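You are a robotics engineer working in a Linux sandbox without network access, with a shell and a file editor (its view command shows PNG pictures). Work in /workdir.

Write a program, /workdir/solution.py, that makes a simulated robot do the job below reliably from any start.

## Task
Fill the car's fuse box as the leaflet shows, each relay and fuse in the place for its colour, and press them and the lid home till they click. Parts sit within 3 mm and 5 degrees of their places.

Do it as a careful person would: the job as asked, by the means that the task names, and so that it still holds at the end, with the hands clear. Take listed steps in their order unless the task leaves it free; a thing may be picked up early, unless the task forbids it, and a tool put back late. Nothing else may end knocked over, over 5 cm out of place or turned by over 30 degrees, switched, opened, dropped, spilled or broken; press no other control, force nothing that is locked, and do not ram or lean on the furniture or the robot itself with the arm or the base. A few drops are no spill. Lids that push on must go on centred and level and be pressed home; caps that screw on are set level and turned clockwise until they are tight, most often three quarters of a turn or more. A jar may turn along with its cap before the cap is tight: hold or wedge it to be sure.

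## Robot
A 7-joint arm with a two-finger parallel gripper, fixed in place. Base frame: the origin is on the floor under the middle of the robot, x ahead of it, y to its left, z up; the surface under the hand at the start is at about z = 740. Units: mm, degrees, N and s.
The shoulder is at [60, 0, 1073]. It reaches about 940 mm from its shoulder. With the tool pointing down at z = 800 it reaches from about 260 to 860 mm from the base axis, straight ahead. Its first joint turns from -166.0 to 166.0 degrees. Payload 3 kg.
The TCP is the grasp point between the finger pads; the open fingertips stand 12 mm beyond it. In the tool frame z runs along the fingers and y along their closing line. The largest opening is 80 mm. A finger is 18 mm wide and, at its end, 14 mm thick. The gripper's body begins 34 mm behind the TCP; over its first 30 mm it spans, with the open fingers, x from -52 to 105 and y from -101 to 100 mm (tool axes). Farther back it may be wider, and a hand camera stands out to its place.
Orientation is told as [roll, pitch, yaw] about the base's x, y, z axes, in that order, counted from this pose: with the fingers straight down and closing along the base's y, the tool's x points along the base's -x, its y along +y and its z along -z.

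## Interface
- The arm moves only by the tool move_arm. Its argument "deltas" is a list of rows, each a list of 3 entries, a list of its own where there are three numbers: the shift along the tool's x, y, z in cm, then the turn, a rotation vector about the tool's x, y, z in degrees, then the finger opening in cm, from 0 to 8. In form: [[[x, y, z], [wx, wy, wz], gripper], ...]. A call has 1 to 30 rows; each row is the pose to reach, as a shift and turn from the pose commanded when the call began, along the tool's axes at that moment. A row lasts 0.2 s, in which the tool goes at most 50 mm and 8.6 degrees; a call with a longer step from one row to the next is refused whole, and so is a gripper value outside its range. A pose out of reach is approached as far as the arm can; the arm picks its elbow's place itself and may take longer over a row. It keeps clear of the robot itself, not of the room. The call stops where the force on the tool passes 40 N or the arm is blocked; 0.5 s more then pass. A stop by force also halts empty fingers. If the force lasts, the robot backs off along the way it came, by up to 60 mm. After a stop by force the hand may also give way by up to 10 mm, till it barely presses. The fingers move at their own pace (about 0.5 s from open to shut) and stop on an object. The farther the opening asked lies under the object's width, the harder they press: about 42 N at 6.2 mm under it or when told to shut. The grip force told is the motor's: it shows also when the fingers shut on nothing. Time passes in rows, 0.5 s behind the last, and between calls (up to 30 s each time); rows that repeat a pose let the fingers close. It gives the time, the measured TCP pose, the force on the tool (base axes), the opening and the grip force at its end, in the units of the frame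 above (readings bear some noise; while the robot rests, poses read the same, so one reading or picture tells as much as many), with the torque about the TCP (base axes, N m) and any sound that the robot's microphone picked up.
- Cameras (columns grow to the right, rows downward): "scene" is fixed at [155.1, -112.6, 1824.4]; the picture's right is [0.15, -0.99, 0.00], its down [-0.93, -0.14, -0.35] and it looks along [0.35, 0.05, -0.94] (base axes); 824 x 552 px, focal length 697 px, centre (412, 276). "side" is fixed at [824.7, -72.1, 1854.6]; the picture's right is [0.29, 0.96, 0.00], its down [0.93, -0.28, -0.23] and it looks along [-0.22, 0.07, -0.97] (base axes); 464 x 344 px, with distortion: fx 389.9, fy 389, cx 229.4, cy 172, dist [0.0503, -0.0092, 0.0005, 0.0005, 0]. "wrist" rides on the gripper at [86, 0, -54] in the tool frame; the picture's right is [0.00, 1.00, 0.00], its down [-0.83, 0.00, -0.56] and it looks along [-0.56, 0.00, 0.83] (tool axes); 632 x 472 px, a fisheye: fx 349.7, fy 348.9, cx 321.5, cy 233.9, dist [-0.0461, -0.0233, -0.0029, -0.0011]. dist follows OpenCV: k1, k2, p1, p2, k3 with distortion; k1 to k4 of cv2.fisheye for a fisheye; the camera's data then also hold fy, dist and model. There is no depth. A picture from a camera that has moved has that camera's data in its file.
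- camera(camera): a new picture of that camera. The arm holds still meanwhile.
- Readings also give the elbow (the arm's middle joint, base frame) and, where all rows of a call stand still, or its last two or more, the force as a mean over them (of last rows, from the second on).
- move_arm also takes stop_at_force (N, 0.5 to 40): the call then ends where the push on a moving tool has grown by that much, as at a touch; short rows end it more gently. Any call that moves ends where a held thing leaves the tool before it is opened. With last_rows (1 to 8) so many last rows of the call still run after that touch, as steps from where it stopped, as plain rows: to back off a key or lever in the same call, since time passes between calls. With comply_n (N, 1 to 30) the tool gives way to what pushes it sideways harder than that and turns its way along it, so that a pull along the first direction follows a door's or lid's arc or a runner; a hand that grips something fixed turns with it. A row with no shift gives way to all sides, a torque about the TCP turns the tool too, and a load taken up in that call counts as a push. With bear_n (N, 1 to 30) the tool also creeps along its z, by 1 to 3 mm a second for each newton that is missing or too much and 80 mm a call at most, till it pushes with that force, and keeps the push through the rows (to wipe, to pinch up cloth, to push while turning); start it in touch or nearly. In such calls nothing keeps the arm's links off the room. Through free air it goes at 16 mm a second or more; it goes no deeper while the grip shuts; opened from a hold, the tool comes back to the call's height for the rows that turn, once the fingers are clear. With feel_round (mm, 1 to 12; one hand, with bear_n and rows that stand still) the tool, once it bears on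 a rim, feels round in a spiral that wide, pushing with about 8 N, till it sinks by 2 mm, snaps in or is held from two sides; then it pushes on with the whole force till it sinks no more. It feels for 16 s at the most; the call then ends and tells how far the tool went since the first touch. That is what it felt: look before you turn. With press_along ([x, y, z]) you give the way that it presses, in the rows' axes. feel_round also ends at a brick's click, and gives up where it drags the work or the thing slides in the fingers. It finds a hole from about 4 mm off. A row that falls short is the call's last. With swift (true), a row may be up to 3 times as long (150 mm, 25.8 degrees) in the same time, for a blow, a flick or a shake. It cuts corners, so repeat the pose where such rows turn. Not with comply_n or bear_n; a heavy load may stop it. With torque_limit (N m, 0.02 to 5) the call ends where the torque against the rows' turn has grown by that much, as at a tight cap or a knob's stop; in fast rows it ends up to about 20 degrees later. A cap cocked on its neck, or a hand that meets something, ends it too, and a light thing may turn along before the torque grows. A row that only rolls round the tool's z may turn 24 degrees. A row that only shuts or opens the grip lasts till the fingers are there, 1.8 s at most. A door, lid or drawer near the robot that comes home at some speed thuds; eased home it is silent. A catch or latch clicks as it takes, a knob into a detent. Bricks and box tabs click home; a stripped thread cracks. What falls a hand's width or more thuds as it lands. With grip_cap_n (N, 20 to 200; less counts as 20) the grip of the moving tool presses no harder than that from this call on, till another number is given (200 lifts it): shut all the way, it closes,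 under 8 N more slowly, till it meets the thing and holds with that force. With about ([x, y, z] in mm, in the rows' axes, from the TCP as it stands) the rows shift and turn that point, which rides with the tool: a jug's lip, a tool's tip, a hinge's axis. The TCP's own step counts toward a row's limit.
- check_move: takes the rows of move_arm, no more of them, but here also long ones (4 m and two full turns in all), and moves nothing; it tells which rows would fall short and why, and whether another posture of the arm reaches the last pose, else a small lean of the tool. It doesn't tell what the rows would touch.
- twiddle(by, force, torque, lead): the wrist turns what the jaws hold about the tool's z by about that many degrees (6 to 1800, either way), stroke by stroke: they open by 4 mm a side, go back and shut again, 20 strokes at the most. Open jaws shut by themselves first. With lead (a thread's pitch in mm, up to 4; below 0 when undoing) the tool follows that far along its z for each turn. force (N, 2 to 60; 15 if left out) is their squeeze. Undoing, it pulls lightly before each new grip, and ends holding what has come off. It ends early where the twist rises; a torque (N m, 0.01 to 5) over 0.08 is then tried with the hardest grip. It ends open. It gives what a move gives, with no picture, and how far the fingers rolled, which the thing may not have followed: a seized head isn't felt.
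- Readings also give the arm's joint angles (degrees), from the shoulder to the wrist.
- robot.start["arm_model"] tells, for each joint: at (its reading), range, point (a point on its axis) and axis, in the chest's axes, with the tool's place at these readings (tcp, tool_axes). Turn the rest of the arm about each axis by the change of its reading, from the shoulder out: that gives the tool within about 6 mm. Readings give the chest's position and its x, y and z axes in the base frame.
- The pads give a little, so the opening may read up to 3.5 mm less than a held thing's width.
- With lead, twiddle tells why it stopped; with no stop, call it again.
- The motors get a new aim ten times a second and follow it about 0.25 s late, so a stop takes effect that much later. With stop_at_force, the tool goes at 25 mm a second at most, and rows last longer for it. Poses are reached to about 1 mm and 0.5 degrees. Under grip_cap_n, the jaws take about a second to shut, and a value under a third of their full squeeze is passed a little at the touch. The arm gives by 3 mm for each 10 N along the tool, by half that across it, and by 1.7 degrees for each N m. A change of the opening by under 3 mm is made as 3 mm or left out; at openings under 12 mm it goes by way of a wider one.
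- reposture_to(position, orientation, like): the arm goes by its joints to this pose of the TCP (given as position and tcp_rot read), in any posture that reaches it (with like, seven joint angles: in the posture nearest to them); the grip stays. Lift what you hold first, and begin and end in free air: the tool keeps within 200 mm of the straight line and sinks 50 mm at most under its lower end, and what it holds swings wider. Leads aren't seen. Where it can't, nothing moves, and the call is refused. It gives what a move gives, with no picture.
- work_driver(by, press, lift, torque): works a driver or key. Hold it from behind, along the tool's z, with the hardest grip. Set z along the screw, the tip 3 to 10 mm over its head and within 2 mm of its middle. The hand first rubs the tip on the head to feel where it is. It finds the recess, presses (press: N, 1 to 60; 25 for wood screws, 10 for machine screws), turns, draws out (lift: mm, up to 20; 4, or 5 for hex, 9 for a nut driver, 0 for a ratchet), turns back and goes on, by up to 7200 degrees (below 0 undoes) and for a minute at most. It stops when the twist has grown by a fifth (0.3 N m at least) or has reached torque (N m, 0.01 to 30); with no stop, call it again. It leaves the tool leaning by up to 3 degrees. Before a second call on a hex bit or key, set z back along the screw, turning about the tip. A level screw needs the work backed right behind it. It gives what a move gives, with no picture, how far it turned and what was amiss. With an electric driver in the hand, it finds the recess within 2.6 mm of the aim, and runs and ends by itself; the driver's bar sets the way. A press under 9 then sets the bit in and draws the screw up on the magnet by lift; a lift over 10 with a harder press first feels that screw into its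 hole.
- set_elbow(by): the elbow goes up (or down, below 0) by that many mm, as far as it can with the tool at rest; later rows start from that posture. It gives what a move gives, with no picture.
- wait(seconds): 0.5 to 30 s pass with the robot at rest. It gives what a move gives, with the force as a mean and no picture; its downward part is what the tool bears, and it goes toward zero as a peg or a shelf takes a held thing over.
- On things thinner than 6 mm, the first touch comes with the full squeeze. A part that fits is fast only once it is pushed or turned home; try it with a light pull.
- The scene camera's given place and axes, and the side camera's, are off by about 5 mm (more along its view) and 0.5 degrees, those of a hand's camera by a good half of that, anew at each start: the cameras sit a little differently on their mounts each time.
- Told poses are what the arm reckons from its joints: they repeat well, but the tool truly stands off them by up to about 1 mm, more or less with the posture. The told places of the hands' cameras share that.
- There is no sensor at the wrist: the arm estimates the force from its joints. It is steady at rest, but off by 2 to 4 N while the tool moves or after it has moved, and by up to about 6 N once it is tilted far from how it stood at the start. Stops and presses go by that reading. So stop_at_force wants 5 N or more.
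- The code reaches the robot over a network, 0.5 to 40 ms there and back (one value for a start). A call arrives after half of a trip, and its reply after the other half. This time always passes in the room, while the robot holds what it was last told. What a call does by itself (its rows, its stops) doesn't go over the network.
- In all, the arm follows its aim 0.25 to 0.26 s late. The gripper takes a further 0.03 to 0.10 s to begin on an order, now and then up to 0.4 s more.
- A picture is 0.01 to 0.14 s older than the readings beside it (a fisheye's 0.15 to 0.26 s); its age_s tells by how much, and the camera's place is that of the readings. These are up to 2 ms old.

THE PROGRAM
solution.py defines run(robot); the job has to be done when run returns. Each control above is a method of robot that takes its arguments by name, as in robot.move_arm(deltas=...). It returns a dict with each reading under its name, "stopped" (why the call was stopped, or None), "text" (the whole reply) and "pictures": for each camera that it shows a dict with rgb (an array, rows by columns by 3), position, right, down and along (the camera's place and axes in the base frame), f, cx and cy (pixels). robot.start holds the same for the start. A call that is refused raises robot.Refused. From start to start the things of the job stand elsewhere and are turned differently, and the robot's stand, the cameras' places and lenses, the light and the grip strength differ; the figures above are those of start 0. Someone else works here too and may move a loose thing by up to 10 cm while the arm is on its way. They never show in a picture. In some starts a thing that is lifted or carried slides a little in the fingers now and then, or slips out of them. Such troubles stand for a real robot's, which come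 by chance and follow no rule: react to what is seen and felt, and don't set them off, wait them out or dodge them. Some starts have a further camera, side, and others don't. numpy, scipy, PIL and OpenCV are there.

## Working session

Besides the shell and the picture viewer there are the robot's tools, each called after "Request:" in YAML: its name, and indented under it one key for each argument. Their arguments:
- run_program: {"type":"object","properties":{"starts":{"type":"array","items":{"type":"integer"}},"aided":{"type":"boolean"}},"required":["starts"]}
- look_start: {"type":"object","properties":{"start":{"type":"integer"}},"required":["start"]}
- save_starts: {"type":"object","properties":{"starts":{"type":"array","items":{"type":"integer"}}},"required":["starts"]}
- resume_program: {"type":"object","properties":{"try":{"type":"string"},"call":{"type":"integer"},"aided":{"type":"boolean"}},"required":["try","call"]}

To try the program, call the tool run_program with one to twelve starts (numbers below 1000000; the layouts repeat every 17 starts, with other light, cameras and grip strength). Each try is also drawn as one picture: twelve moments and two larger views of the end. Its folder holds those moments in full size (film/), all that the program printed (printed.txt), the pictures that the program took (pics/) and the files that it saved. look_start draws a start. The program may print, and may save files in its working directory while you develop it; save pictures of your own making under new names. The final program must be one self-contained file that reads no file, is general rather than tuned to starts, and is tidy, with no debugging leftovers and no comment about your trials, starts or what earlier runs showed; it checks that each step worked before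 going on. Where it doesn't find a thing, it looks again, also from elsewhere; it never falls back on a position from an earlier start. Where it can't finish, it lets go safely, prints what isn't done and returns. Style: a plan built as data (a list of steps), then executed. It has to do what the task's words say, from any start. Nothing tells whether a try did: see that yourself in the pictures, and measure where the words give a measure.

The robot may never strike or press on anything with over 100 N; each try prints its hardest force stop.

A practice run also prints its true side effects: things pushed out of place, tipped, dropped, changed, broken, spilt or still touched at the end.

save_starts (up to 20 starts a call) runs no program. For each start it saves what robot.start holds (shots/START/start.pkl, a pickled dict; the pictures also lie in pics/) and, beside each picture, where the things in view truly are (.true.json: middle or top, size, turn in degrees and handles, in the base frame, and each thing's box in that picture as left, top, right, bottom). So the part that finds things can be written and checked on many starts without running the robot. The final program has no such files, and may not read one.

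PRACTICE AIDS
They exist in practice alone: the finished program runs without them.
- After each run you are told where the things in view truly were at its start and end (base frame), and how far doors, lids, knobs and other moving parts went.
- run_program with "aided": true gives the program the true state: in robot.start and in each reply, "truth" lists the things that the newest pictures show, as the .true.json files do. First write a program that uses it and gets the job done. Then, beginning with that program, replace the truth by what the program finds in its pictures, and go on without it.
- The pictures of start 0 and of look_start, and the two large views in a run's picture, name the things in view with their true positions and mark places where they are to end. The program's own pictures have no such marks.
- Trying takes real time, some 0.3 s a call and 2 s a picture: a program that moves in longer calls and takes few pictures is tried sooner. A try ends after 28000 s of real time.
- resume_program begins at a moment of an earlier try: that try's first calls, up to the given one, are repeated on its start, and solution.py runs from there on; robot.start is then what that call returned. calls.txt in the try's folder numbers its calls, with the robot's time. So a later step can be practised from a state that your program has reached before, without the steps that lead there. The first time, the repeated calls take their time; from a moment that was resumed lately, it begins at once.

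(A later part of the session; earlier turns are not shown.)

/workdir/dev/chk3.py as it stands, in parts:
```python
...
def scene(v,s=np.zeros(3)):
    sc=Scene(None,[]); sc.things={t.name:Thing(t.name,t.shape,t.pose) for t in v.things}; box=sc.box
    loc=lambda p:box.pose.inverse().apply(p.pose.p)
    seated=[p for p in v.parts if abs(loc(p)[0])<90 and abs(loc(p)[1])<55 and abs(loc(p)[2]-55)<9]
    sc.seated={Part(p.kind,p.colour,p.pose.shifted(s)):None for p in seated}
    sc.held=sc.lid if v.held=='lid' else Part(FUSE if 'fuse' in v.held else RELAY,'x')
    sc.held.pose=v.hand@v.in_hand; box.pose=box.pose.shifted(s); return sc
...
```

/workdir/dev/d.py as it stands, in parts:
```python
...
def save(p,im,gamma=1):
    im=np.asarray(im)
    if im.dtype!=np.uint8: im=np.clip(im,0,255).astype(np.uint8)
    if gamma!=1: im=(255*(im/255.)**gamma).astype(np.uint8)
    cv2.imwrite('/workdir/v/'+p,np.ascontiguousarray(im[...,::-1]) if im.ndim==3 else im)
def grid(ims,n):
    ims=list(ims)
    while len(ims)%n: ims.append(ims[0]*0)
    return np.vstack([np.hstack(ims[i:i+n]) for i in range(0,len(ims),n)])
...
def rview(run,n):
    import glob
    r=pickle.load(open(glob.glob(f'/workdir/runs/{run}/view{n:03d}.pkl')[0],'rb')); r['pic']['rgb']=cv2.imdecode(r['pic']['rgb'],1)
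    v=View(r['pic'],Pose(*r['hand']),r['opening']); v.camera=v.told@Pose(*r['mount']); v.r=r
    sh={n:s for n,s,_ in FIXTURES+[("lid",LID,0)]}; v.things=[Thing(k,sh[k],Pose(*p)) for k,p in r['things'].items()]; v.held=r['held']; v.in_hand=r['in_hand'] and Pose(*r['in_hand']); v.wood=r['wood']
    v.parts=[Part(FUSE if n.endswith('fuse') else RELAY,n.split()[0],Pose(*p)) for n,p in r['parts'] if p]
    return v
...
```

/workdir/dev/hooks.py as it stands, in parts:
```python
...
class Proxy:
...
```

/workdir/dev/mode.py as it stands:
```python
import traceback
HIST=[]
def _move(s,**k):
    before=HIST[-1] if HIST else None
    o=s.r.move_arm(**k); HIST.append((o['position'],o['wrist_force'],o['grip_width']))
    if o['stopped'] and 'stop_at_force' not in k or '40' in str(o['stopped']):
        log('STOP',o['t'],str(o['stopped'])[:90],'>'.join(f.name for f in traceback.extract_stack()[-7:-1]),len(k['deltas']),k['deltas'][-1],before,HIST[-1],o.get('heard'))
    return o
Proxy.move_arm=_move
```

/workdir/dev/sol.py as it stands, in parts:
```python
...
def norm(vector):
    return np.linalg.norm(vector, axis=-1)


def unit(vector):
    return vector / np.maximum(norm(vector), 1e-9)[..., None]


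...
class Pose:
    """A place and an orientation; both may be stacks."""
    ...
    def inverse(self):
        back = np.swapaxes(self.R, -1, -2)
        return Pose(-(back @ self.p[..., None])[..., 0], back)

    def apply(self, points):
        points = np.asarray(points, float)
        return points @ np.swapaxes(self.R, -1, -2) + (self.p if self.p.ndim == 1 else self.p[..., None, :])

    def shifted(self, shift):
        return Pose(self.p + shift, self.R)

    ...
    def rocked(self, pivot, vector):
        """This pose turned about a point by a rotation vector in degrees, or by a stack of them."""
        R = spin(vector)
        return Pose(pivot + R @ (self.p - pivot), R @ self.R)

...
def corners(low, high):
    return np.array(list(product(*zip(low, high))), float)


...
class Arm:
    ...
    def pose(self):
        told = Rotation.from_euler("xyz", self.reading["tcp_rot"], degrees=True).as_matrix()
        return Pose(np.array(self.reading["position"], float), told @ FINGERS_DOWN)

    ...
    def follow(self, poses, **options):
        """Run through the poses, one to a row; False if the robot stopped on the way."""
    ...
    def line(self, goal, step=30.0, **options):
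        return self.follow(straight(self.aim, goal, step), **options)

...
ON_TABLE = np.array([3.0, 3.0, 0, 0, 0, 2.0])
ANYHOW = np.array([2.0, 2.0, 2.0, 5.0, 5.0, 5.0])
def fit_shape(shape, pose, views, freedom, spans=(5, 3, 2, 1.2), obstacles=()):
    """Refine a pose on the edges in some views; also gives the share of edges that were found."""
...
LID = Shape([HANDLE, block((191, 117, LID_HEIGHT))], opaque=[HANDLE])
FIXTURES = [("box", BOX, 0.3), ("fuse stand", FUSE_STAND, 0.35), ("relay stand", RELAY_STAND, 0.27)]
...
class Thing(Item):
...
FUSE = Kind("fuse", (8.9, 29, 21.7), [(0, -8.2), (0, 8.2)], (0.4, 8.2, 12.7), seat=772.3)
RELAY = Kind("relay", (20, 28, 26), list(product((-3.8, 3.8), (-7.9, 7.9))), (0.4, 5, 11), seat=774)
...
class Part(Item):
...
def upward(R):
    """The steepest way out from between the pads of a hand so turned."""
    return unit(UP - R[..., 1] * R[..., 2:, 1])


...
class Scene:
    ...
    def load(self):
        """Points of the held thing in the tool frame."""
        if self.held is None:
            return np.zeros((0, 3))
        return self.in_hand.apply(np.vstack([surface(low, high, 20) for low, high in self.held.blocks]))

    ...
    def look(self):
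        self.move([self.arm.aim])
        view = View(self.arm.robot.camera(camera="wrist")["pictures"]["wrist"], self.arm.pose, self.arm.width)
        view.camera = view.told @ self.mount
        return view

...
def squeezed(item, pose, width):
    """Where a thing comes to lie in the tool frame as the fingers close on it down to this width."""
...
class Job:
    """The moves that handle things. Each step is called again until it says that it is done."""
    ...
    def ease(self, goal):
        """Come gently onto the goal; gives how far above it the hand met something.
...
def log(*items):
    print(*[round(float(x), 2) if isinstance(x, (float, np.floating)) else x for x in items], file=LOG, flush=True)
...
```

```bash
cd /workdir; cat src/40_fit.py | sed -n 1,157p
```

```text
# ---------------------------------------------------------------- fitting shapes to edges

RANDOM = np.random.default_rng(0)


class Shape:
    """A rigid thing as blocks and flat markings, with points along its edges."""

    def __init__(self, blocks, marks=(), step=4.0, opaque=None, holes=()):
        self.blocks = blocks
        self.holes = np.array(holes, float).reshape(-1, 3)
        self.opaque = blocks if opaque is None else opaque
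        edges = []
        for low, high in [*blocks, *marks]:
            flat = high[2] == low[2]
            for axis in range(2 if flat else 3):
                a, b = [k for k in range(3) if k != axis]
                for side_a, side_b in product((-1, 1), (1,) if flat else (-1, 1)):
                    length = high[axis] - low[axis]
                    count = int(round((length - 2) / step)) if length > 3.5 else 0
                    for along in (np.arange(count) + 0.5) / max(count, 1) * (length - 2) + 1:
                        point = np.empty(3)
                        point[axis] = low[axis] + along
                        point[a], point[b] = (high if side_a > 0 else low)[a], (high if side_b > 0 else low)[b]
                        faces = np.eye(3)[[a, b]] * [[side_a], [side_b]]
                        edges.append((point, np.eye(3)[axis], faces[[1, 1]] if flat else faces))
        self.points, self.tangents, self.faces = (np.array(column) for column in zip(*edges))
        self.radius = norm(self.points[:, :2]).max()

    def visible(self, eye):
        """Which edge points an eye at this place in the shape's own frame sees."""
        rays = eye - self.points
        facing = np.einsum("nfk,nk->nf", self.faces, unit(rays))
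        seen = facing.max(axis=1) > 0.05
        for low, high in self.opaque:
            seen &= ~np.isfinite(entry(self.points, rays, low + 0.2, high - 0.2))
        return seen


def find_edges(view, pixels, normals, span):
    """Offset along each normal to the best edge within span pixels, and how clear that edge is."""
    offsets = np.arange(-span - 1, span + 1.01, 0.5)
    sideways = normals[:, ::-1] * [1, -1]
    spots = (pixels[:, None, None] + offsets[:, None, None] * normals[:, None, None]
             + np.array([-1.5, 0, 1.5])[:, None] * sideways[:, None, None])
    profile = sample(view.smooth, spots).mean(axis=2)
    slope = norm(profile[:, 2:] - profile[:, :-2])
    contrast = slope / (norm(profile[:, 1:-1]) + 60)
    before, middle, after, offsets = slope[:, :-2], slope[:, 1:-1], slope[:, 2:], offsets[2:-2]
    clarity = (1 - np.exp(-contrast[:, 1:-1] / 0.04)) * ((middle >= before) & (middle > after))
    best = np.argmax(clarity * np.exp(-0.5 * (offsets / (0.7 * span)) ** 2), axis=1)
    pick = np.arange(len(pixels)), best
    shift = (after - before)[pick] / (4 * np.maximum((2 * middle - before - after)[pick], 1e-3))
    return offsets[best] + np.clip(shift, -0.25, 0.25), clarity[pick]


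@dataclass
class Match:
    """Edge points of a shape paired with the edges found for them in one picture."""
    view: View
    index: np.ndarray
    points: np.ndarray
    targets: np.ndarray
    normals: np.ndarray
    clarity: np.ndarray
    scale: np.ndarray

    def misses(self, pose, camera=None):
        return dot(self.view.project(pose.apply(self.points), camera) - self.targets, self.normals)


def match_edges(shape, pose, view, span, obstacles=()):
    """Pair the visible edge points with edges of the picture up to span millimetres away."""
    index = np.flatnonzero(shape.visible(pose.inverse().apply(view.camera.p)))
    points = pose.apply(shape.points[index])
    pixels = view.project(points)
    along = view.project(points + shape.tangents[index] @ pose.R.T) - pixels
    scale = view.focal[0] / norm(points - view.camera.p)
    keep = (sample(view.clear, pixels) > 0) & (norm(along) > 0.35 * scale) if len(index) else index
    for thing in obstacles:
        keep &= ~thing.hides(points, view.camera.p)
    if np.sum(keep) < 4:
        return None
    index, pixels, scale, normals = index[keep], pixels[keep], scale[keep], unit(along[keep][:, ::-1] * [1, -1])
    offsets, clarity = find_edges(view, pixels, normals, np.ceil(max(2.0, span * np.median(scale))))
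    return Match(view, index, shape.points[index], pixels + offsets[:, None] * normals, normals, clarity, scale)


def nudged(pose, change):
    return Pose(pose.p + change[:3], spin(change[3:6]) @ pose.R)


def solve(misses, weights, freedom, softness, rounds=4):
    """Robust least squares for a change whose entries are expected to be of the size of freedom."""
    free = np.flatnonzero(freedom)
    change, base = np.zeros(len(freedom)), misses(np.zeros(len(freedom)))
    jacobian = np.stack([(misses(0.05 * np.eye(len(freedom))[k]) - base) / 0.05 for k in free], axis=1)
    for _ in range(rounds):
        rest = base + jacobian @ change[free]
        weighted = jacobian.T * (weights / (1 + (rest / softness) ** 2) ** 2)
        change[free] = -np.linalg.solve(weighted @ jacobian + np.diag(freedom[free] ** -2.0), weighted @ base)
    return change


ON_TABLE = np.array([3.0, 3.0, 0, 0, 0, 2.0])
ANYHOW = np.array([2.0, 2.0, 2.0, 5.0, 5.0, 5.0])


def fit_shape(shape, pose, views, freedom, spans=(5, 3, 2, 1.2), obstacles=()):
    """Refine a pose on the edges in some views; also gives the share of edges that were found."""
    quality = 0.0
    for span in spans:
        matches = [m for m in (match_edges(shape, pose, view, span, obstacles) for view in views) if m]
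        if not matches:
            return pose, 0.0
        clarity = np.concatenate([m.clarity for m in matches])
        softness = np.concatenate([np.maximum(0.9, 0.7 * span * m.scale) for m in matches])
        pose = nudged(pose, solve(lambda c: np.concatenate([m.misses(nudged(pose, c)) for m in matches]),
                                  clarity, freedom, softness))
        rest = np.concatenate([m.misses(pose) / np.maximum(0.7, 0.5 * m.scale) for m in matches])
        quality = np.sum(clarity * np.exp(-0.5 * rest ** 2)) / (len(rest) + 10)
    return pose, quality


def climb(score, poses, rounds, spread, swing, tries=12):
    """Improve each pose by ever smaller random steps, of swing degrees to the millimetre; the best comes first."""
    count = len(poses.p)
    for size in spread * 0.8 ** np.arange(rounds):
        steps = RANDOM.normal(size=(count, tries, 6)) * size * RANDOM.choice([0.4, 1.0], (count, tries, 1))
        steps[:, 0] = 0
        trials = Pose((poses.p[:, None] + steps[..., :3]).reshape(-1, 3),
                      spin(swing * steps[..., 3:].reshape(-1, 3)) @ np.repeat(poses.R, tries, axis=0))
        scores = score(trials).reshape(count, tries)
        poses = trials[np.arange(count) * tries + scores.argmax(axis=1)]
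    return poses[np.argsort(-scores.max(axis=1))]


def fit_mount(things, views, mount, spans=(16, 13, 10, 8, 6, 5, 3.5, 2.5, 1.8, 1.2)):
    """How the hand camera sits off its told place, from things that stand on the table."""
    freedom = np.concatenate([[1, 1, 1, 0.2, 0.2, 0.2]] + [ON_TABLE] * len(things))
    for span in spans:
        matches = [(k, m) for k, thing in enumerate(things) for view in views
                   if (m := match_edges(thing.shape, thing.pose, view, span))]

        def misses(change):
            trial = nudged(mount, change)
            poses = [nudged(thing.pose, change[6 * k + 6:]) for k, thing in enumerate(things)]
            return np.concatenate([m.misses(poses[k], m.view.told @ trial) for k, m in matches])

        best = solve(misses, np.concatenate([m.clarity for _, m in matches]), freedom,
                     np.concatenate([np.maximum(0.9, 0.7 * span * m.scale) for _, m in matches]))
        mount = nudged(mount, best)
        for k, thing in enumerate(things):
            thing.pose = nudged(thing.pose, best[6 * k + 6:])
        for view in views:
            view.camera = view.told @ mount
    return mount
```

```bash
cd /workdir/dev; cat > t1.py <<'E'
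from d import *
ims=[]
for n in (80,81,82,83,137,138):
    v=rview('062_start4016',n); im=v.rgb.astype(np.uint8).copy(); cv2.putText(im,str(n),(5,20),0,.7,(255,255,0),2); ims.append(im)
save('a.png',grid(ims,3))
E
python3 t1.py
```

```text
(no output)
```

View /workdir/v/a.png

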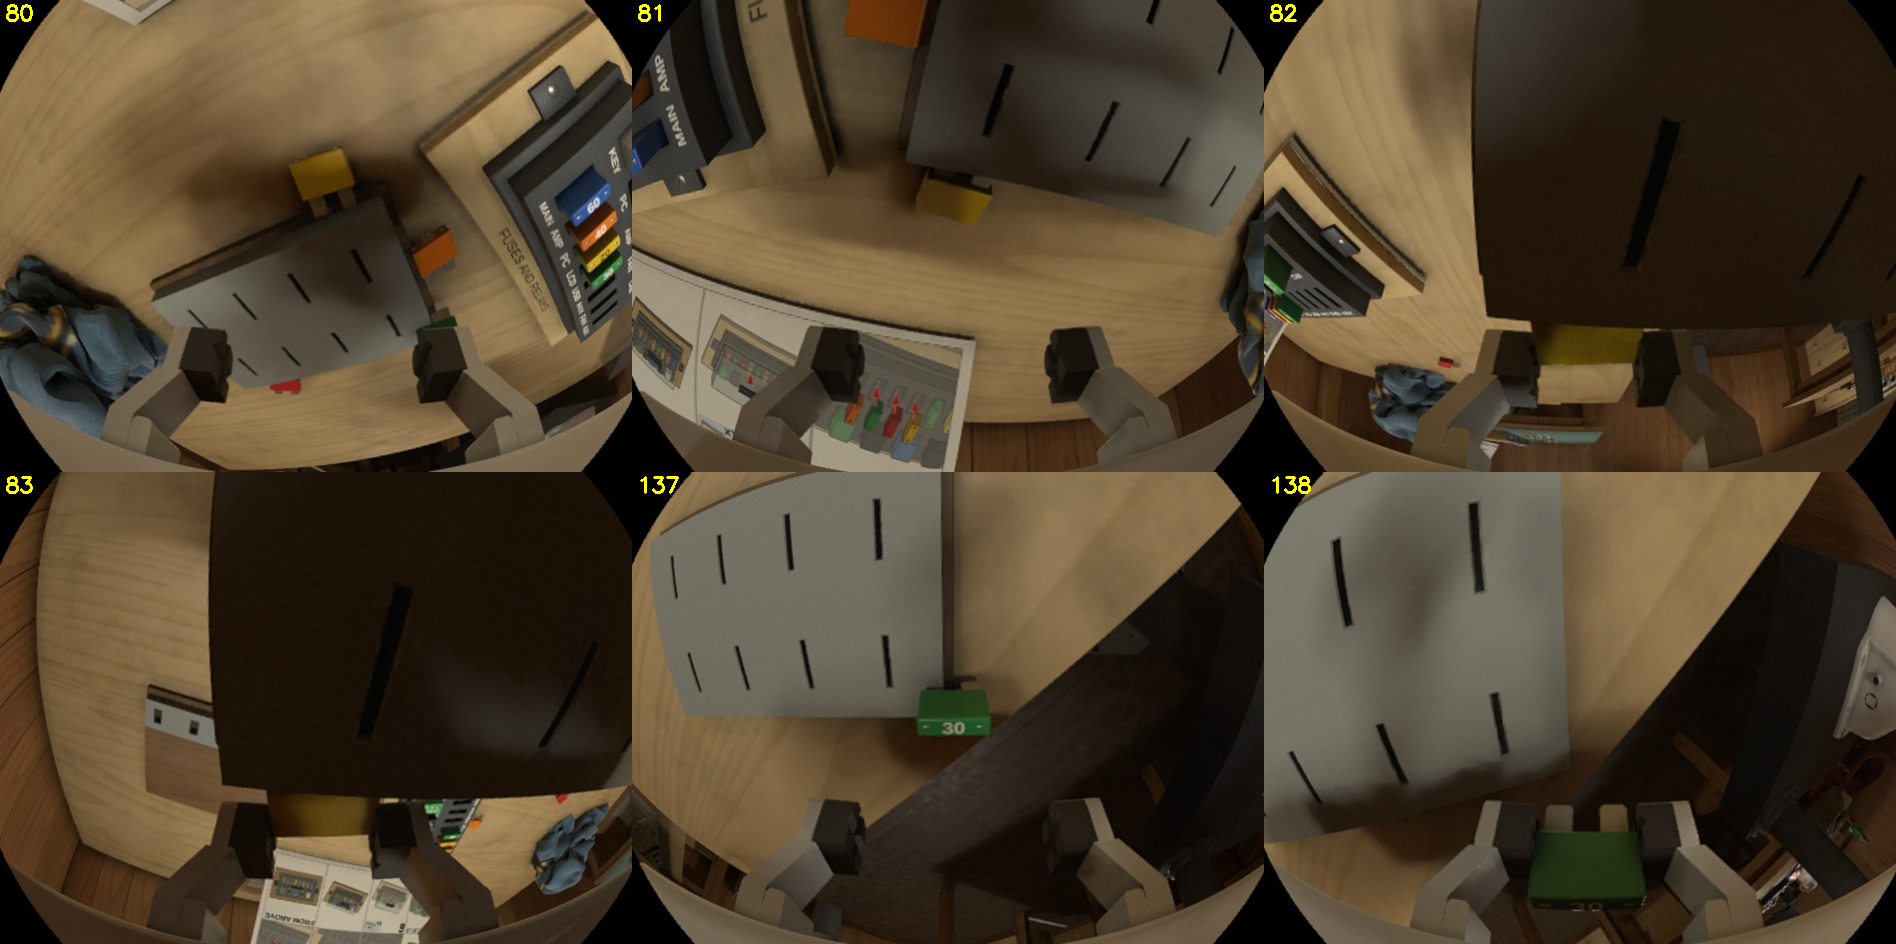

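```bash
cd /workdir; awk '$0~/ 100[0-9]\.| 101[0-9]\.| 102[0-2]\./' runs/062_start4016/calls.txt | cut -c1-160 | head -30; head -3 runs/062_start4016/calls.txt; grep -H "risen?" runs/*/log.txt | cut -c6-90; cat dev/hooks.py; cat solution.py
```

```text
752 1002.1 s move_arm
753 1002.8 s move_arm
754 1002.8 s camera
755 1005.6 s move_arm
756 1006.8 s move_arm
757 1007.5 s move_arm
758 1008.2 s move_arm
759 1009.0 s move_arm
760 1009.7 s move_arm
761 1010.5 s move_arm
762 1014.0 s move_arm
763 1015.1 s move_arm
764 1016.8 s move_arm
765 1021.0 s move_arm
766 1021.8 s move_arm
767 1021.8 s camera
768 1022.9 s move_arm
1 1.0 s move_arm
2 1.0 s camera
3 4.5 s move_arm
037_start1007/log.txt:risen? fuse stand 0.32 0.61
037_start1007/log.txt:risen? fuse stand 0.66 0.53
037_start21/log.txt:risen? fuse stand 0.31 0.65
037_start21/log.txt:risen? fuse stand 0.63 0.37
040_start1024/log.txt:risen? fuse stand 0.63 0.49
051_start2010/log.txt:risen? fuse stand 0.66 0.51
061_start2010/log.txt:risen? fuse stand 0.52 0.28
061_start2010/log.txt:risen? fuse stand 0.62 0.3
062_start2010/log.txt:risen? fuse stand 0.6 0.35
062_start4016/log.txt:risen? fuse stand 0.32 0.5
import sys,pickle; sys.path.insert(0,'/workdir/dev')
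import sol
from sol import *
VIEWS=[]
_look=Scene.look
def look(self):
    v=_look(self); P=lambda p:None if p is None else (p.p,p.R)
    n=len(VIEWS); VIEWS.append(n)
    log('view',n,self.arm.pose.p,np.array(hand_angles(self.arm.pose.R)).round(),'t',self.arm.reading['t'],'elbow',round(self.arm.elbow_drift),'q',np.round(self.arm.reading['joint angles']).astype(int),posture(self.arm.pose).angles[2:].round())
    pickle.dump(dict(pic=dict(rgb=cv2.imencode('.png',v.rgb)[1],position=v.told.p,right=v.told.R[:,0],down=v.told.R[:,1],along=v.told.R[:,2],f=v.focal[0],fy=v.focal[1],cx=v.centre[0],cy=v.centre[1],dist=v.fisheye,model='fisheye'),
        truth=self.arm.robot.truth,hand=P(v.hand),opening=v.opening,mount=P(self.mount),wood=self.wood,held=self.held and self.held.name,in_hand=P(self.in_hand),
        things={k:P(t.pose) for k,t in self.things.items()},parts=[(p.name,P(p.pose)) for p in self.parts]),open(f'view{n:03d}.pkl','wb'))
    return v
Scene.look=look
def allparts(): return [Part(RELAY,c) for c in 'white black blue black green'.split()]+[Part(FUSE,c) for c in 'blue orange yellow green yellow red green orange'.split()]
_survey=Scene.survey
def survey(self):
    _survey(self); P=lambda p:None if p is None else (p.p,p.R)
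    pickle.dump((self.around,[({'box':'fuse box'}.get(k,k),)+P(t.pose) for k,t in self.things.items()],[(p.name,p.pose.p,p.pose.R,p.score,0) for p in self.parts if p.pose]),open(f'world{len(VIEWS):03d}.pkl','wb'))
Scene.survey=survey

class Proxy:
    def __init__(s,r): s.r=r; s.truth=None
    def __getattr__(s,k): return getattr(s.r,k)
    def camera(s,**k):
        o=s.r.camera(**k); s.truth=o.get('truth'); return o
def run(robot): sol.run(Proxy(robot))
exec(open('/workdir/dev/mode.py').read())
import sys; sys.path.insert(0,"/workdir/dev")
from hooks import run
```

```bash
cd /workdir; cat src/20_arm.py; sed -n 1,134p src/10_geometry.py
```

```text
# ---------------------------------------------------------------- the arm

UPPER_ARM, FOREARM, ELBOW_OFFSET, WRIST_OFFSET, HAND_LENGTH = 316.0, 384.0, 82.5, 88.0, 207.4
GENTLE, FIRM = 20.0, 200.0


class Setback(Exception):
    """A step went otherwise than planned; it may be tried again after a new look."""


class Moved(Setback):
    """The table is no longer as it was seen."""


class Stuck(Setback):
    """No move has been found that would bring the step forward."""


class Missing(Moved, Stuck):
    """A look over the whole table has not shown what is needed."""


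@dataclass
class Posture:
    """The arm with its elbow up: the wrist's place, the stretch to spare and the angles from the forearm on."""
    wrist: np.ndarray
    slack: np.ndarray
    angles: np.ndarray
    settled: np.ndarray


def posture(pose):
    """The angles are the forearm's heading and dip and the three joints of the wrist."""
    upper, fore = np.hypot(UPPER_ARM, ELBOW_OFFSET), np.hypot(FOREARM, ELBOW_OFFSET)
    along = pose.R[..., 2]
    flange = pose.p - HAND_LENGTH * along
    forearm = level(azimuth(flange))
    for _ in range(6):
        offset = unit(forearm - dot(forearm, along)[..., None] * along)
        wrist = flange - WRIST_OFFSET * offset
        span, bearing = norm(wrist - SHOULDER), azimuth(wrist)
        cosine = np.clip((span ** 2 + fore ** 2 - upper ** 2) / (2 * span * fore), -1, 1)
        dip = np.arccos(cosine) + np.arctan2(ELBOW_OFFSET, FOREARM) - np.arcsin((wrist[..., 2] - SHOULDER[2]) / span)
        forearm = np.cos(dip)[..., None] * level(bearing) - np.sin(dip)[..., None] * UP
    left = level(bearing + 90)
    twist = np.degrees(np.arctan2(dot(along, left), dot(along, np.cross(left, forearm))))
    bend = np.degrees(np.arccos(np.clip(dot(forearm, along), -1, 1)))
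    last = wrap(np.degrees(np.arctan2(dot(forearm, pose.R[..., 1]), -dot(forearm, pose.R[..., 0]))), -45.0)
    settled = dot(unit(forearm - dot(forearm, along)[..., None] * along), offset) > 0.995
    angles = np.stack([bearing, np.degrees(dip), twist, bend, last], axis=-1)
    return Posture(wrist, upper + fore - span, angles, settled)


def strain(hands):
    """A cost for poses near the limits of the arm; infinite beyond them."""
    arm = posture(hands)
    twist, bend, last = np.abs(arm.angles[..., 2]), arm.angles[..., 3], np.abs(arm.angles[..., 4] + 45)
    cost = 0.02 * np.maximum(0, 25 - arm.slack) + 0.01 * np.maximum(0, last - 125) + 0.015 * np.maximum(0, twist - 100)
    within = (arm.slack > 5) & (arm.slack < 470) & (twist < 155) & (bend > 12) & (bend < 165) & (last < 155)
    return np.where(within & arm.settled, cost, np.inf)


def within_reach(poses):
    """The poses, drawn toward the robot as far as need be."""
    return poses.shifted(-1.1 * np.maximum(0, 4 - posture(poses).slack)[..., None] * level(azimuth(poses.p)))


def sweep(start, goal):
    """Poses of a swing round the robot, both ends included, in which the wrist's joints turn evenly."""
    first, last = ([reach(pose.p), azimuth(pose.p), pose.p[2], *posture(pose).angles] for pose in (start, goal))
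    r, bearing, z, *angles = np.linspace(first, last, 400).T
    places = SHOULDER + r[:, None] * level(bearing)
    places[:, 2] = z
    R = np.eye(3)
    for axis, angle in zip("zyxyxy", angles + [90.0]):
        R = R @ turn(axis, angle)
    steps = np.maximum(norm(np.diff(places, axis=0)) / 32, norm(turn_between(R[:-1], R[1:])) / 6.8)
    progress = np.append(0, np.cumsum(steps + 1e-6))
    rows = np.rint(np.interp(np.linspace(0, progress[-1], int(progress[-1]) + 2), progress, np.arange(400)))
    return Pose(places, R)[rows.astype(int)]


def straight(start, goal, step=30.0):
    """Poses along the straight way from the start to the goal."""
    rotation = turn_between(start.R, goal.R)
    count = int(max(1, np.ceil(norm(goal.p - start.p) / step), np.ceil(norm(rotation) / 7.5)))
    return [Pose(start.p + (goal.p - start.p) * k, start.R @ spin(rotation * k))
            for k in np.arange(1, count + 1) / count]


def ramp(needs, slope):
    """The lowest profile over these needs that changes by no more than slope from row to row."""
    rows = np.arange(len(needs))
    return np.max(needs - slope * np.abs(rows[:, None] - rows), axis=1)


class Arm:
    """Moves the tool and keeps track of the pose that was commanded."""

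    def __init__(self, robot):
        self.robot = robot
        self.reading = robot.start
        self.aim = self.pose
        self.opening, self.squeeze = 80.0, FIRM
        self.sounds = []

    @property
    def pose(self):
        told = Rotation.from_euler("xyz", self.reading["tcp_rot"], degrees=True).as_matrix()
        return Pose(np.array(self.reading["position"], float), told @ FINGERS_DOWN)

    @property
    def force(self):
        return np.array(self.reading["wrist_force"], float)

    @property
    def torque(self):
        return np.array(self.reading["wrist_torque"], float)

    @property
    def width(self):
        return float(self.reading["grip_width"])

    def _rows(self, poses):
        return [[(self.aim.R.T @ (pose.p - self.aim.p) / 10).tolist(),
                 turn_between(self.aim.R, pose.R).tolist(), self.opening / 10] for pose in poses]

    def follow(self, poses, **options):
        """Run through the poses, one to a row; False if the robot stopped on the way."""
        while poses:
            count = 1
            while (count < min(30, len(poses))
                   and norm(turn_between(self.aim.R, poses[count].R)) < 165):
                count += 1
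            batch, poses = poses[:count], poses[count:]
            self.reading = self.robot.move_arm(deltas=self._rows(batch), **options)
            if self.reading.get("heard"):
                self.sounds.append(str(self.reading["heard"]))
            if self.reading["stopped"] or any(key.startswith("out of reach") for key in self.reading):
                if not self.reading["stopped"]:  # dev
                    log("reach", [(k, v) for k, v in self.reading.items() if k.startswith("out of")], self.reading["joint angles"], posture(batch[-1]).angles.round())
                self.aim = self.pose
                return False
            self.aim = batch[-1]
        return True

    def line(self, goal, step=30.0, **options):
        return self.follow(straight(self.aim, goal, step), **options)

    def settle(self, goal, tolerance=0.25):
        """Bring the measured pose onto the goal, which the arm alone misses by a millimetre."""
        for _ in range(5):
            miss, askew = goal.p - self.pose.p, turn_between(self.pose.R, goal.R)
            if norm(miss[:2]) < tolerance and abs(miss[2]) < 2 * tolerance and norm(askew) < 0.5:
                break
            if not self.line(Pose(self.aim.p + 0.8 * miss, self.aim.R @ spin(0.7 * askew))):
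                return False
        return True

    @property
    def elbow_drift(self):
        """How far the elbow has strayed to a side of the upright plane through shoulder and wrist."""
        return dot(self.reading["elbow"] - SHOULDER, level(azimuth(posture(self.pose).wrist) + 90))

    def raise_elbow(self):
        if abs(self.elbow_drift) > 50:
            with suppress(self.robot.Refused):
                self.reading = self.robot.set_elbow(by=300)

    def grip(self, opening, squeeze=FIRM):
        self.opening, self.squeeze = float(np.clip(opening, 0, 80)), squeeze
        self.follow([self.aim] * (2 if squeeze == FIRM else 8), grip_cap_n=squeeze)
# ---------------------------------------------------------------- geometry

TABLE = 740.0
SHOULDER = np.array([60.0, 0.0, 1073.0])
UP = np.array([0.0, 0.0, 1.0])
FINGERS_DOWN = np.diag([-1.0, 1.0, -1.0])


def turn(axis, degrees):
    """Rotation matrix (or a stack of them) about a base axis: 'x', 'y' or 'z'."""
    angle = np.radians(degrees)
    i, j, k = {"x": (1, 2, 0), "y": (2, 0, 1), "z": (0, 1, 2)}[axis]
    matrix = np.zeros(np.shape(angle) + (3, 3))
    matrix[..., i, i] = matrix[..., j, j] = np.cos(angle)
    matrix[..., j, i] = np.sin(angle)
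    matrix[..., i, j] = -np.sin(angle)
    matrix[..., k, k] = 1.0
    return matrix


def spin(vector):
    """Rotation matrix of a rotation vector in degrees."""
    return Rotation.from_rotvec(vector, degrees=True).as_matrix()


def turn_between(first, second):
    """Rotation vector in degrees from one orientation to another, in the axes of the first."""
    return Rotation.from_matrix(np.swapaxes(first, -1, -2) @ second).as_rotvec(degrees=True)


def norm(vector):
    return np.linalg.norm(vector, axis=-1)


def unit(vector):
    return vector / np.maximum(norm(vector), 1e-9)[..., None]


def dot(a, b):
    return np.sum(a * b, axis=-1)


def heading(vector):
    return np.degrees(np.arctan2(vector[..., 1], vector[..., 0]))


def level(degrees):
    """The level unit vector with this heading."""
    return turn("z", degrees)[..., 0]


def wrap(degrees, middle=0.0):
    return (degrees - middle + 180.0) % 360.0 - 180.0 + middle


def azimuth(point):
    return heading(point - SHOULDER)


def reach(point):
    return norm((point - SHOULDER)[..., :2])


@dataclass(frozen=True)
class Pose:
    """A place and an orientation; both may be stacks."""
    p: np.ndarray
    R: np.ndarray

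    def __matmul__(self, other):
        return Pose(self.p + (self.R @ other.p[..., None])[..., 0], self.R @ other.R)

    def __getitem__(self, index):
        return Pose(self.p[index], self.R[index])

    def inverse(self):
        back = np.swapaxes(self.R, -1, -2)
        return Pose(-(back @ self.p[..., None])[..., 0], back)

    def apply(self, points):
        points = np.asarray(points, float)
        return points @ np.swapaxes(self.R, -1, -2) + (self.p if self.p.ndim == 1 else self.p[..., None, :])

    def shifted(self, shift):
        return Pose(self.p + shift, self.R)

    def backed(self, distance):
        return Pose(self.p - distance * self.R[..., 2], self.R)

    def rocked(self, pivot, vector):
        """This pose turned about a point by a rotation vector in degrees, or by a stack of them."""
        R = spin(vector)
        return Pose(pivot + R @ (self.p - pivot), R @ self.R)

    @property
    def yaw(self):
        return heading(self.R[..., 0])


def stack(poses):
    return Pose(np.array([pose.p for pose in poses]), np.array([pose.R for pose in poses]))


def flat_pose(x, y, yaw, z=TABLE):
    return Pose(np.array([x, y, z], float), turn("z", yaw))


def hand_turn(yaw, pitch=0.0, roll=0.0):
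    """Tool orientation; a positive pitch lifts the camera's side of the hand."""
    return turn("z", yaw) @ turn("x", roll) @ turn("y", pitch) @ FINGERS_DOWN


def hand_angles(R):
    """Yaw, pitch and roll that hand_turn makes this orientation of."""
    yaw, roll, pitch = Rotation.from_matrix(R @ FINGERS_DOWN).as_euler("ZXY", degrees=True).T
    return yaw, pitch, roll


def corners(low, high):
    return np.array(list(product(*zip(low, high))), float)


def entry(origins, rays, low, high):
    """How far along each ray it enters an upright block; infinite where it misses."""
    inverse = 1 / np.where(np.abs(rays) < 1e-9, 1e-9, rays)
    first, second = (low - origins) * inverse, (high - origins) * inverse
    near, far = np.minimum(first, second).max(axis=-1), np.maximum(first, second).min(axis=-1)
    return np.where((near < far) & (far > 0), near, np.inf)


def block(size, x=0.0, y=0.0, z=0.0):
    """Low and high corner of a block whose underside has its middle at x, y, z."""
    half = np.array([size[0] / 2, size[1] / 2, 0.0])
    return np.array([x, y, z]) - half, np.array([x, y, z + size[2]]) + half
```

```bash
cd /workdir/dev; cat > t2.py <<'E'
from d import *
import glob
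for f in sorted(glob.glob('/workdir/runs/*/log.txt')):
    run=f.split('/')[3]; L=open(f).read().split('\n')
    for i,l in enumerate(L):
        if l.startswith('view'): n=int(l.split()[1])
        if l.startswith('risen?'):
            v=rview(run,n); th=[t for t in v.things if t.name=='fuse stand'][0]
            rise=35*upward(v.hand.R)
            a,qa=fit_shape(th.shape,th.pose,[v],ON_TABLE,(4,2,1.2))
            a2,qa2=fit_shape(th.shape,th.pose,[v],ON_TABLE,(8,5,3,2,1.2))
            b,qb=fit_shape(th.shape,th.pose.shifted(rise),[v],ANYHOW,(8,5,3,2,1.2))
            loc=th.pose.inverse().apply(v.hand.p-rise); 
            print(run,n,l[7:],'| %.2f %.2f %.2f'%(qa,qa2,qb),a2.p-th.pose.p,b.apply(loc)-th.pose.apply(loc),b.p-th.pose.p,b.R[2])
E
python3 t2.py
```

```text
037_start1007 17 fuse stand 0.32 0.61 | 0.32 0.33 0.61 [3.47 3.55 0.  ] [-1.88 -1.64 34.25] [ 1.16 -1.61 32.28] [-0.04 -0.04  1.  ]
037_start1007 46 fuse stand 0.66 0.53 | 0.66 0.66 0.54 [-1.25  0.27  0.  ] [-3.59 20.75 33.3 ] [-0.29 13.21 18.19] [-0.09  0.19  0.98]
037_start21 17 fuse stand 0.31 0.65 | 0.31 0.30 0.64 [-0.11  0.73  0.  ] [-4.38 -2.97 33.13] [-0.56 -2.21 32.22] [-0.05 -0.07  1.  ]
037_start21 22 fuse stand 0.63 0.37 | 0.63 0.63 0.31 [-0.42  1.83  0.  ] [-16.31   3.83  39.48] [-18.4    7.2   49.91] [ 0.06 -0.11  0.99]
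040_start1024 94 fuse stand 0.63 0.49 | 0.63 0.63 0.55 [-0.4   0.56  0.  ] [-15.18   5.52  30.82] [-13.61   8.42  36.8 ] [-0.06 -0.22  0.97]
051_start2010 110 fuse stand 0.66 0.51 | 0.66 0.66 0.43 [-0.92  0.87  0.  ] [-9.14 10.69 28.44] [-9.65 11.36 30.24] [-0.03 -0.09  1.  ]
061_start2010 86 fuse stand 0.52 0.28 | 0.52 0.52 0.26 [-0.09  0.15  0.  ] [ -6.16 -66.77   0.5 ] [10.39  0.5   4.2 ] [ 0.42 -0.34  0.84]
061_start2010 105 fuse stand 0.62 0.3 | 0.62 0.63 0.31 [-1.42  1.85  0.  ] [-12.09  10.06  37.93] [-17.02   1.22  24.85] [-0.04  0.27  0.96]
062_start2010 94 fuse stand 0.6 0.35 | 0.60 0.65 0.33 [-4.67  3.71  0.  ] [-25.78   9.17  48.88] [-22.27   4.6   38.67] [-0.07  0.11  0.99]
062_start4016 138 fuse stand 0.32 0.5 | 0.32 0.55 0.44 [-2.82  7.12  0.  ] [ 1.9  18.57 30.51] [ 0.64 18.84 29.62] [0.   0.02 1.  ]
```

```bash
cd /workdir; cp dev/mode.py dev/mode_keep.py; cat dev/build.py; cat > dev/exp.py <<'E'
def restore(robot,run,n,world):
    r=pickle.load(open(f'/workdir/runs/{run}/view{n:03d}.pkl','rb'))
    job=Job(robot,[Part(FUSE if k.endswith('fuse') else RELAY,k.split()[0],p and Pose(*p),0.8) for k,p in r['parts']])
    sc=job.scene; sh={k:s for k,s,_ in FIXTURES+[("lid",LID,0)]}
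    sc.things={k:Thing(k,sh[k],Pose(*p)) for k,p in r['things'].items()}
    sc.mount=Pose(*r['mount']); sc.wood=r['wood']
    sc.around=pickle.load(open(f'/workdir/runs/{run}/world{world:03d}.pkl','rb'))[0]
    job.stale=False
    return job
def tell(job,label):
    v=job.scene.look()
    print(label,'hand',job.arm.pose.p.round(1),job.arm.force,job.arm.torque,job.arm.width,[(t['name'],np.round(t['centre'],1).tolist(),round(t['yaw'])) for t in job.arm.robot.truth or [] if t['name'] in('fuse stand',) or t['name']=='yellow fuse' and norm(np.array(t['centre'])-job.arm.pose.p)<40])
    return v
E
cat dev/mode_keep.py dev/exp.py > dev/mode.py; cat >> dev/mode.py <<'E'
def run(robot):
    job=restore(Proxy(robot),'062_start4016',81,11); arm,sc=job.arm,job.scene
    arm.opening=0
    part=min([p for p in sc.parts if p.pose],key=lambda p:norm(p.pose.p-arm.pose.p))
    sc.held,sc.in_hand=part,squeezed(part,arm.pose.inverse()@part.pose,arm.width)
    tell(job,'closed')
    now=arm.pose@sc.in_hand
    st=sc.things['fuse stand']
    print(st.pose.inverse().apply(part.pose.apply(corners(*FUSE.prongs))).round(1)[::2], st.pose.inverse().apply(now.apply(corners(*FUSE.prongs))).round(1)[::2])
    start=arm.pose
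    away=unit(now.R[:,2]*[1,1,0])
    arm.line(arm.aim.shifted(8*away),2)
    tell(job,'drawn')
    job.rise()
    tell(job,'risen')
    job.ease(start)
    tell(job,'back')
E
```

```text
import glob,sys,os,ast,re
os.chdir('/workdir')
parts=[open(f).read().strip('\n') for f in sorted(glob.glob('src/*.py'))]
txt=parts[0]+'\n\n'+'\n\n\n'.join(parts[1:])+'\n'
LOG='''
def log(*items):
    print(*[round(float(x), 2) if isinstance(x, (float, np.floating)) else x for x in items], file=LOG, flush=True)
LOG = open("log.txt", "a")
np.set_printoptions(precision=2, suppress=True, linewidth=200, legacy="1.25")
'''
open('dev/sol.py','w').write(txt+LOG)
drop=set()
for node in ast.walk(ast.parse(txt)):
    if isinstance(node,ast.Expr) and isinstance(node.value,ast.Call) and getattr(node.value.func,'id','')=='log':
        drop|=set(range(node.lineno,node.end_lineno+1))
final=''.join(l for k,l in enumerate(txt.splitlines(True),1) if k not in drop and not l.rstrip().endswith('# dev'))
compile(final,'final','exec'); open('dev/final.py','w').write(final)
if sys.argv[1:]==['final']: open('solution.py','w').write(final)
if sys.argv[1:]==['dev']: open('solution.py','w').write('import sys; sys.path.insert(0,"/workdir/dev")\nfrom hooks import run\n')
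```

Request:
resume_program:
  try: "062_start4016"
  call: 763
  aided: true

```text
start 4016: the program ran to its end; ended at 1027 s after 12 calls; force stops 0; side effects: fb fuse is still touched; picture: runs/063_start4016/film.png
truly, at the start (base frame, mm): fuse box middle [459.0, 528.0, 765.0], turned -117.0 degrees; blue fuse middle [315.0, 739.0, 767.0], turned -45.0 degrees; orange fuse middle [238.0, 661.0, 747.0], turned -146.0 degrees; yellow fuse middle [406.0, 716.0, 747.0], turned -141.0 degrees; green fuse middle [376.0, 766.0, 744.0], turned -176.0 degrees; yellow fuse middle [231.0, 774.0, 749.0], turned 143.0 degrees; red fuse middle [197.0, 683.0, 744.0], turned 19.0 degrees; green fuse middle [338.0, 611.0, 768.0], turned -135.0 degrees; orange fuse middle [381.0, 634.0, 749.0], turned -45.0 degrees; white relay middle [752.0, 238.0, 758.0], turned -40.0 degrees; black relay middle [555.0, 378.0, 750.0], turned 29.0 degrees; blue relay middle [647.0, 457.0, 756.0], turned 135.0 degrees; black relay middle [728.0, 151.0, 750.0], turned 142.0 degrees; green relay middle [651.0, 276.0, 768.0], turned -45.0 degrees; clear lid middle [812.0, 354.0, 779.0], turned 160.0 degrees; fuse stand middle [308.0, 704.0, 751.0], turned -45.0 degrees
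truly, at the end (base frame, mm): fuse box middle [459.0, 528.0, 765.0], turned -117.0 degrees; blue fuse middle [471.0, 605.0, 789.0], turned -117.0 degrees; orange fuse middle [461.0, 586.0, 789.0], turned -117.0 degrees; yellow fuse middle [406.0, 714.0, 751.0], turned 79.0 degrees; green fuse middle [442.0, 549.0, 789.0], turned -117.0 degrees; yellow fuse middle [452.0, 567.0, 789.0], turned -117.0 degrees; red fuse middle [197.0, 683.0, 744.0], turned 17.0 degrees; green fuse middle [351.0, 605.0, 769.0], turned -129.0 degrees; orange fuse middle [393.0, 627.0, 744.0], turned 172.0 degrees; white relay middle [518.0, 574.0, 793.0], turned -117.0 degrees; black relay middle [472.0, 483.0, 792.0], turned -117.0 degrees; blue relay middle [487.0, 514.0, 792.0], turned -117.0 degrees; black relay middle [503.0, 544.0, 792.0], turned -117.0 degrees; green relay middle [456.0, 453.0, 793.0], turned -117.0 degrees; clear lid middle [406.0, 237.0, 772.0], turned -45.0 degrees; fuse stand middle [310.0, 694.0, 756.0], turned -39.0 degrees
closed hand [413.  723.  758.6] [-1.9  1.1  0.4] [ 0.15 -0.46 -0.09] 28.7 [('yellow fuse', [405.0, 713.0, 748.0], -112), ('fuse stand', [309.0, 696.0, 756.0], -41)]
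[[-71.4 -59.1  10.1]
 [-47.  -62.   10.4]
 [-71.4 -59.1   9.7]
 [-47.  -61.9  10. ]] [[-78.1 -63.6   8.7]
 [-54.3 -57.8  11. ]
 [-78.1 -63.5   8.3]
 [-54.3 -57.8  10.6]]
drawn hand [417.4 729.3 759.2] [-2.  -0.2 -0.1] [ 0.01 -0.47 -0.09] 28.7 [('yellow fuse', [410.0, 719.0, 748.0], -115), ('fuse stand', [313.0, 703.0, 756.0], -41)]
risen hand [420.6 727.6 793.2] [-0.4 -1.4 -4.4] [ 0.1  -0.26 -0.2 ] 28.4 [('yellow fuse', [413.0, 718.0, 781.0], 89), ('fuse stand', [317.0, 699.0, 786.0], -40)]
back hand [413.3 723.7 762.6] [-0.9 -1.7  4.5] [-0.05 -0.22 -0.02] 28.1 [('yellow fuse', [406.0, 714.0, 751.0], 79), ('fuse stand', [310.0, 694.0, 756.0], -39)]
```

```bash
cd /workdir; cat dev/mode_keep.py dev/exp.py > dev/mode.py; cat >> dev/mode.py <<'E'
def run(robot):
    job=restore(Proxy(robot),'062_start4016',81,11); arm,sc=job.arm,job.scene
    arm.opening=0
    part=min([p for p in sc.parts if p.pose],key=lambda p:norm(p.pose.p-arm.pose.p))
    sc.held,sc.in_hand=part,squeezed(part,arm.pose.inverse()@part.pose,arm.width)
    now=arm.pose@sc.in_hand
    start=arm.aim
    tips=now.apply([0,0,-FUSE.tip]); away=unit(now.R[:,2]*[1,1,0]); ax=np.cross(away,UP)
    for ang in (15,30,40):
        goal=start.rocked(tips,ang*ax)
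        arm.follow([start.rocked(tips,a*ax) for a in np.arange(ang-15,ang+.1,1.)])
        tell(job,f'pitch {ang}')
    arm.line(arm.aim.shifted(6*away),2)
    job.rise()
    tell(job,'risen')
E
```

```text
(no output)
```

Request:
resume_program:
  try: "062_start4016"
  call: 763
  aided: true

```text
start 4016: the program ran to its end; ended at 1033 s after 13 calls; force stops 2, the hardest at 49 N; side effects: fb fuse is still touched; picture: runs/064_start4016/film.png
truly, at the start (base frame, mm): fuse box middle [459.0, 528.0, 765.0], turned -117.0 degrees; blue fuse middle [315.0, 739.0, 767.0], turned -45.0 degrees; orange fuse middle [238.0, 661.0, 747.0], turned -146.0 degrees; yellow fuse middle [406.0, 716.0, 747.0], turned -141.0 degrees; green fuse middle [376.0, 766.0, 744.0], turned -176.0 degrees; yellow fuse middle [231.0, 774.0, 749.0], turned 143.0 degrees; red fuse middle [197.0, 683.0, 744.0], turned 19.0 degrees; green fuse middle [338.0, 611.0, 768.0], turned -135.0 degrees; orange fuse middle [381.0, 634.0, 749.0], turned -45.0 degrees; white relay middle [752.0, 238.0, 758.0], turned -40.0 degrees; black relay middle [555.0, 378.0, 750.0], turned 29.0 degrees; blue relay middle [647.0, 457.0, 756.0], turned 135.0 degrees; black relay middle [728.0, 151.0, 750.0], turned 142.0 degrees; green relay middle [651.0, 276.0, 768.0], turned -45.0 degrees; clear lid middle [812.0, 354.0, 779.0], turned 160.0 degrees; fuse stand middle [308.0, 704.0, 751.0], turned -45.0 degrees
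truly, at the end (base frame, mm): fuse box middle [459.0, 528.0, 765.0], turned -117.0 degrees; blue fuse middle [471.0, 605.0, 789.0], turned -117.0 degrees; orange fuse middle [461.0, 586.0, 789.0], turned -117.0 degrees; yellow fuse middle [411.0, 715.0, 814.0], turned 61.0 degrees; green fuse middle [442.0, 549.0, 789.0], turned -117.0 degrees; yellow fuse middle [452.0, 567.0, 789.0], turned -117.0 degrees; red fuse middle [195.0, 676.0, 745.0], turned 23.0 degrees; orange fuse middle [394.0, 625.0, 744.0], turned -142.0 degrees; white relay middle [518.0, 574.0, 793.0], turned -117.0 degrees; black relay middle [472.0, 483.0, 792.0], turned -117.0 degrees; blue relay middle [487.0, 514.0, 792.0], turned -117.0 degrees; black relay middle [503.0, 544.0, 792.0], turned -117.0 degrees; green relay middle [456.0, 453.0, 793.0], turned -117.0 degrees; clear lid middle [406.0, 237.0, 772.0], turned -45.0 degrees; fuse stand middle [307.0, 688.0, 756.0], turned -39.0 degrees; fuse box leaflet middle [677.0, 747.0, 873.0], turned -49.0 degrees
pitch 15 hand [412.  719.3 766.8] [-0.3  1.6  1. ] [-0.39  0.32 -0.12] 28.4 [('yellow fuse', [406.0, 712.0, 753.0], 65), ('fuse stand', [309.0, 691.0, 756.0], -40)]
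pitch 30 hand [411.  717.1 781.9] [-2.2 -3.   3.7] [0.04 0.02 0.  ] 28.4 [('yellow fuse', [407.0, 713.0, 767.0], 62), ('fuse stand', [306.0, 685.0, 756.0], -40)]
pitch 40 hand [409.3 714.1 796. ] [-0.2 -2.2  3.1] [ 0.02  0.02 -0.13] 28.4 [('yellow fuse', [406.0, 712.0, 780.0], 61), ('fuse stand', [305.0, 683.0, 756.0], -40)]
risen hand [414.3 717.4 830.4] [-1.6 -2.2 -3.3] [ 0.55 -0.4  -0.38] 28.4 [('yellow fuse', [411.0, 715.0, 814.0], 61), ('fuse stand', [307.0, 688.0, 756.0], -39)]
```

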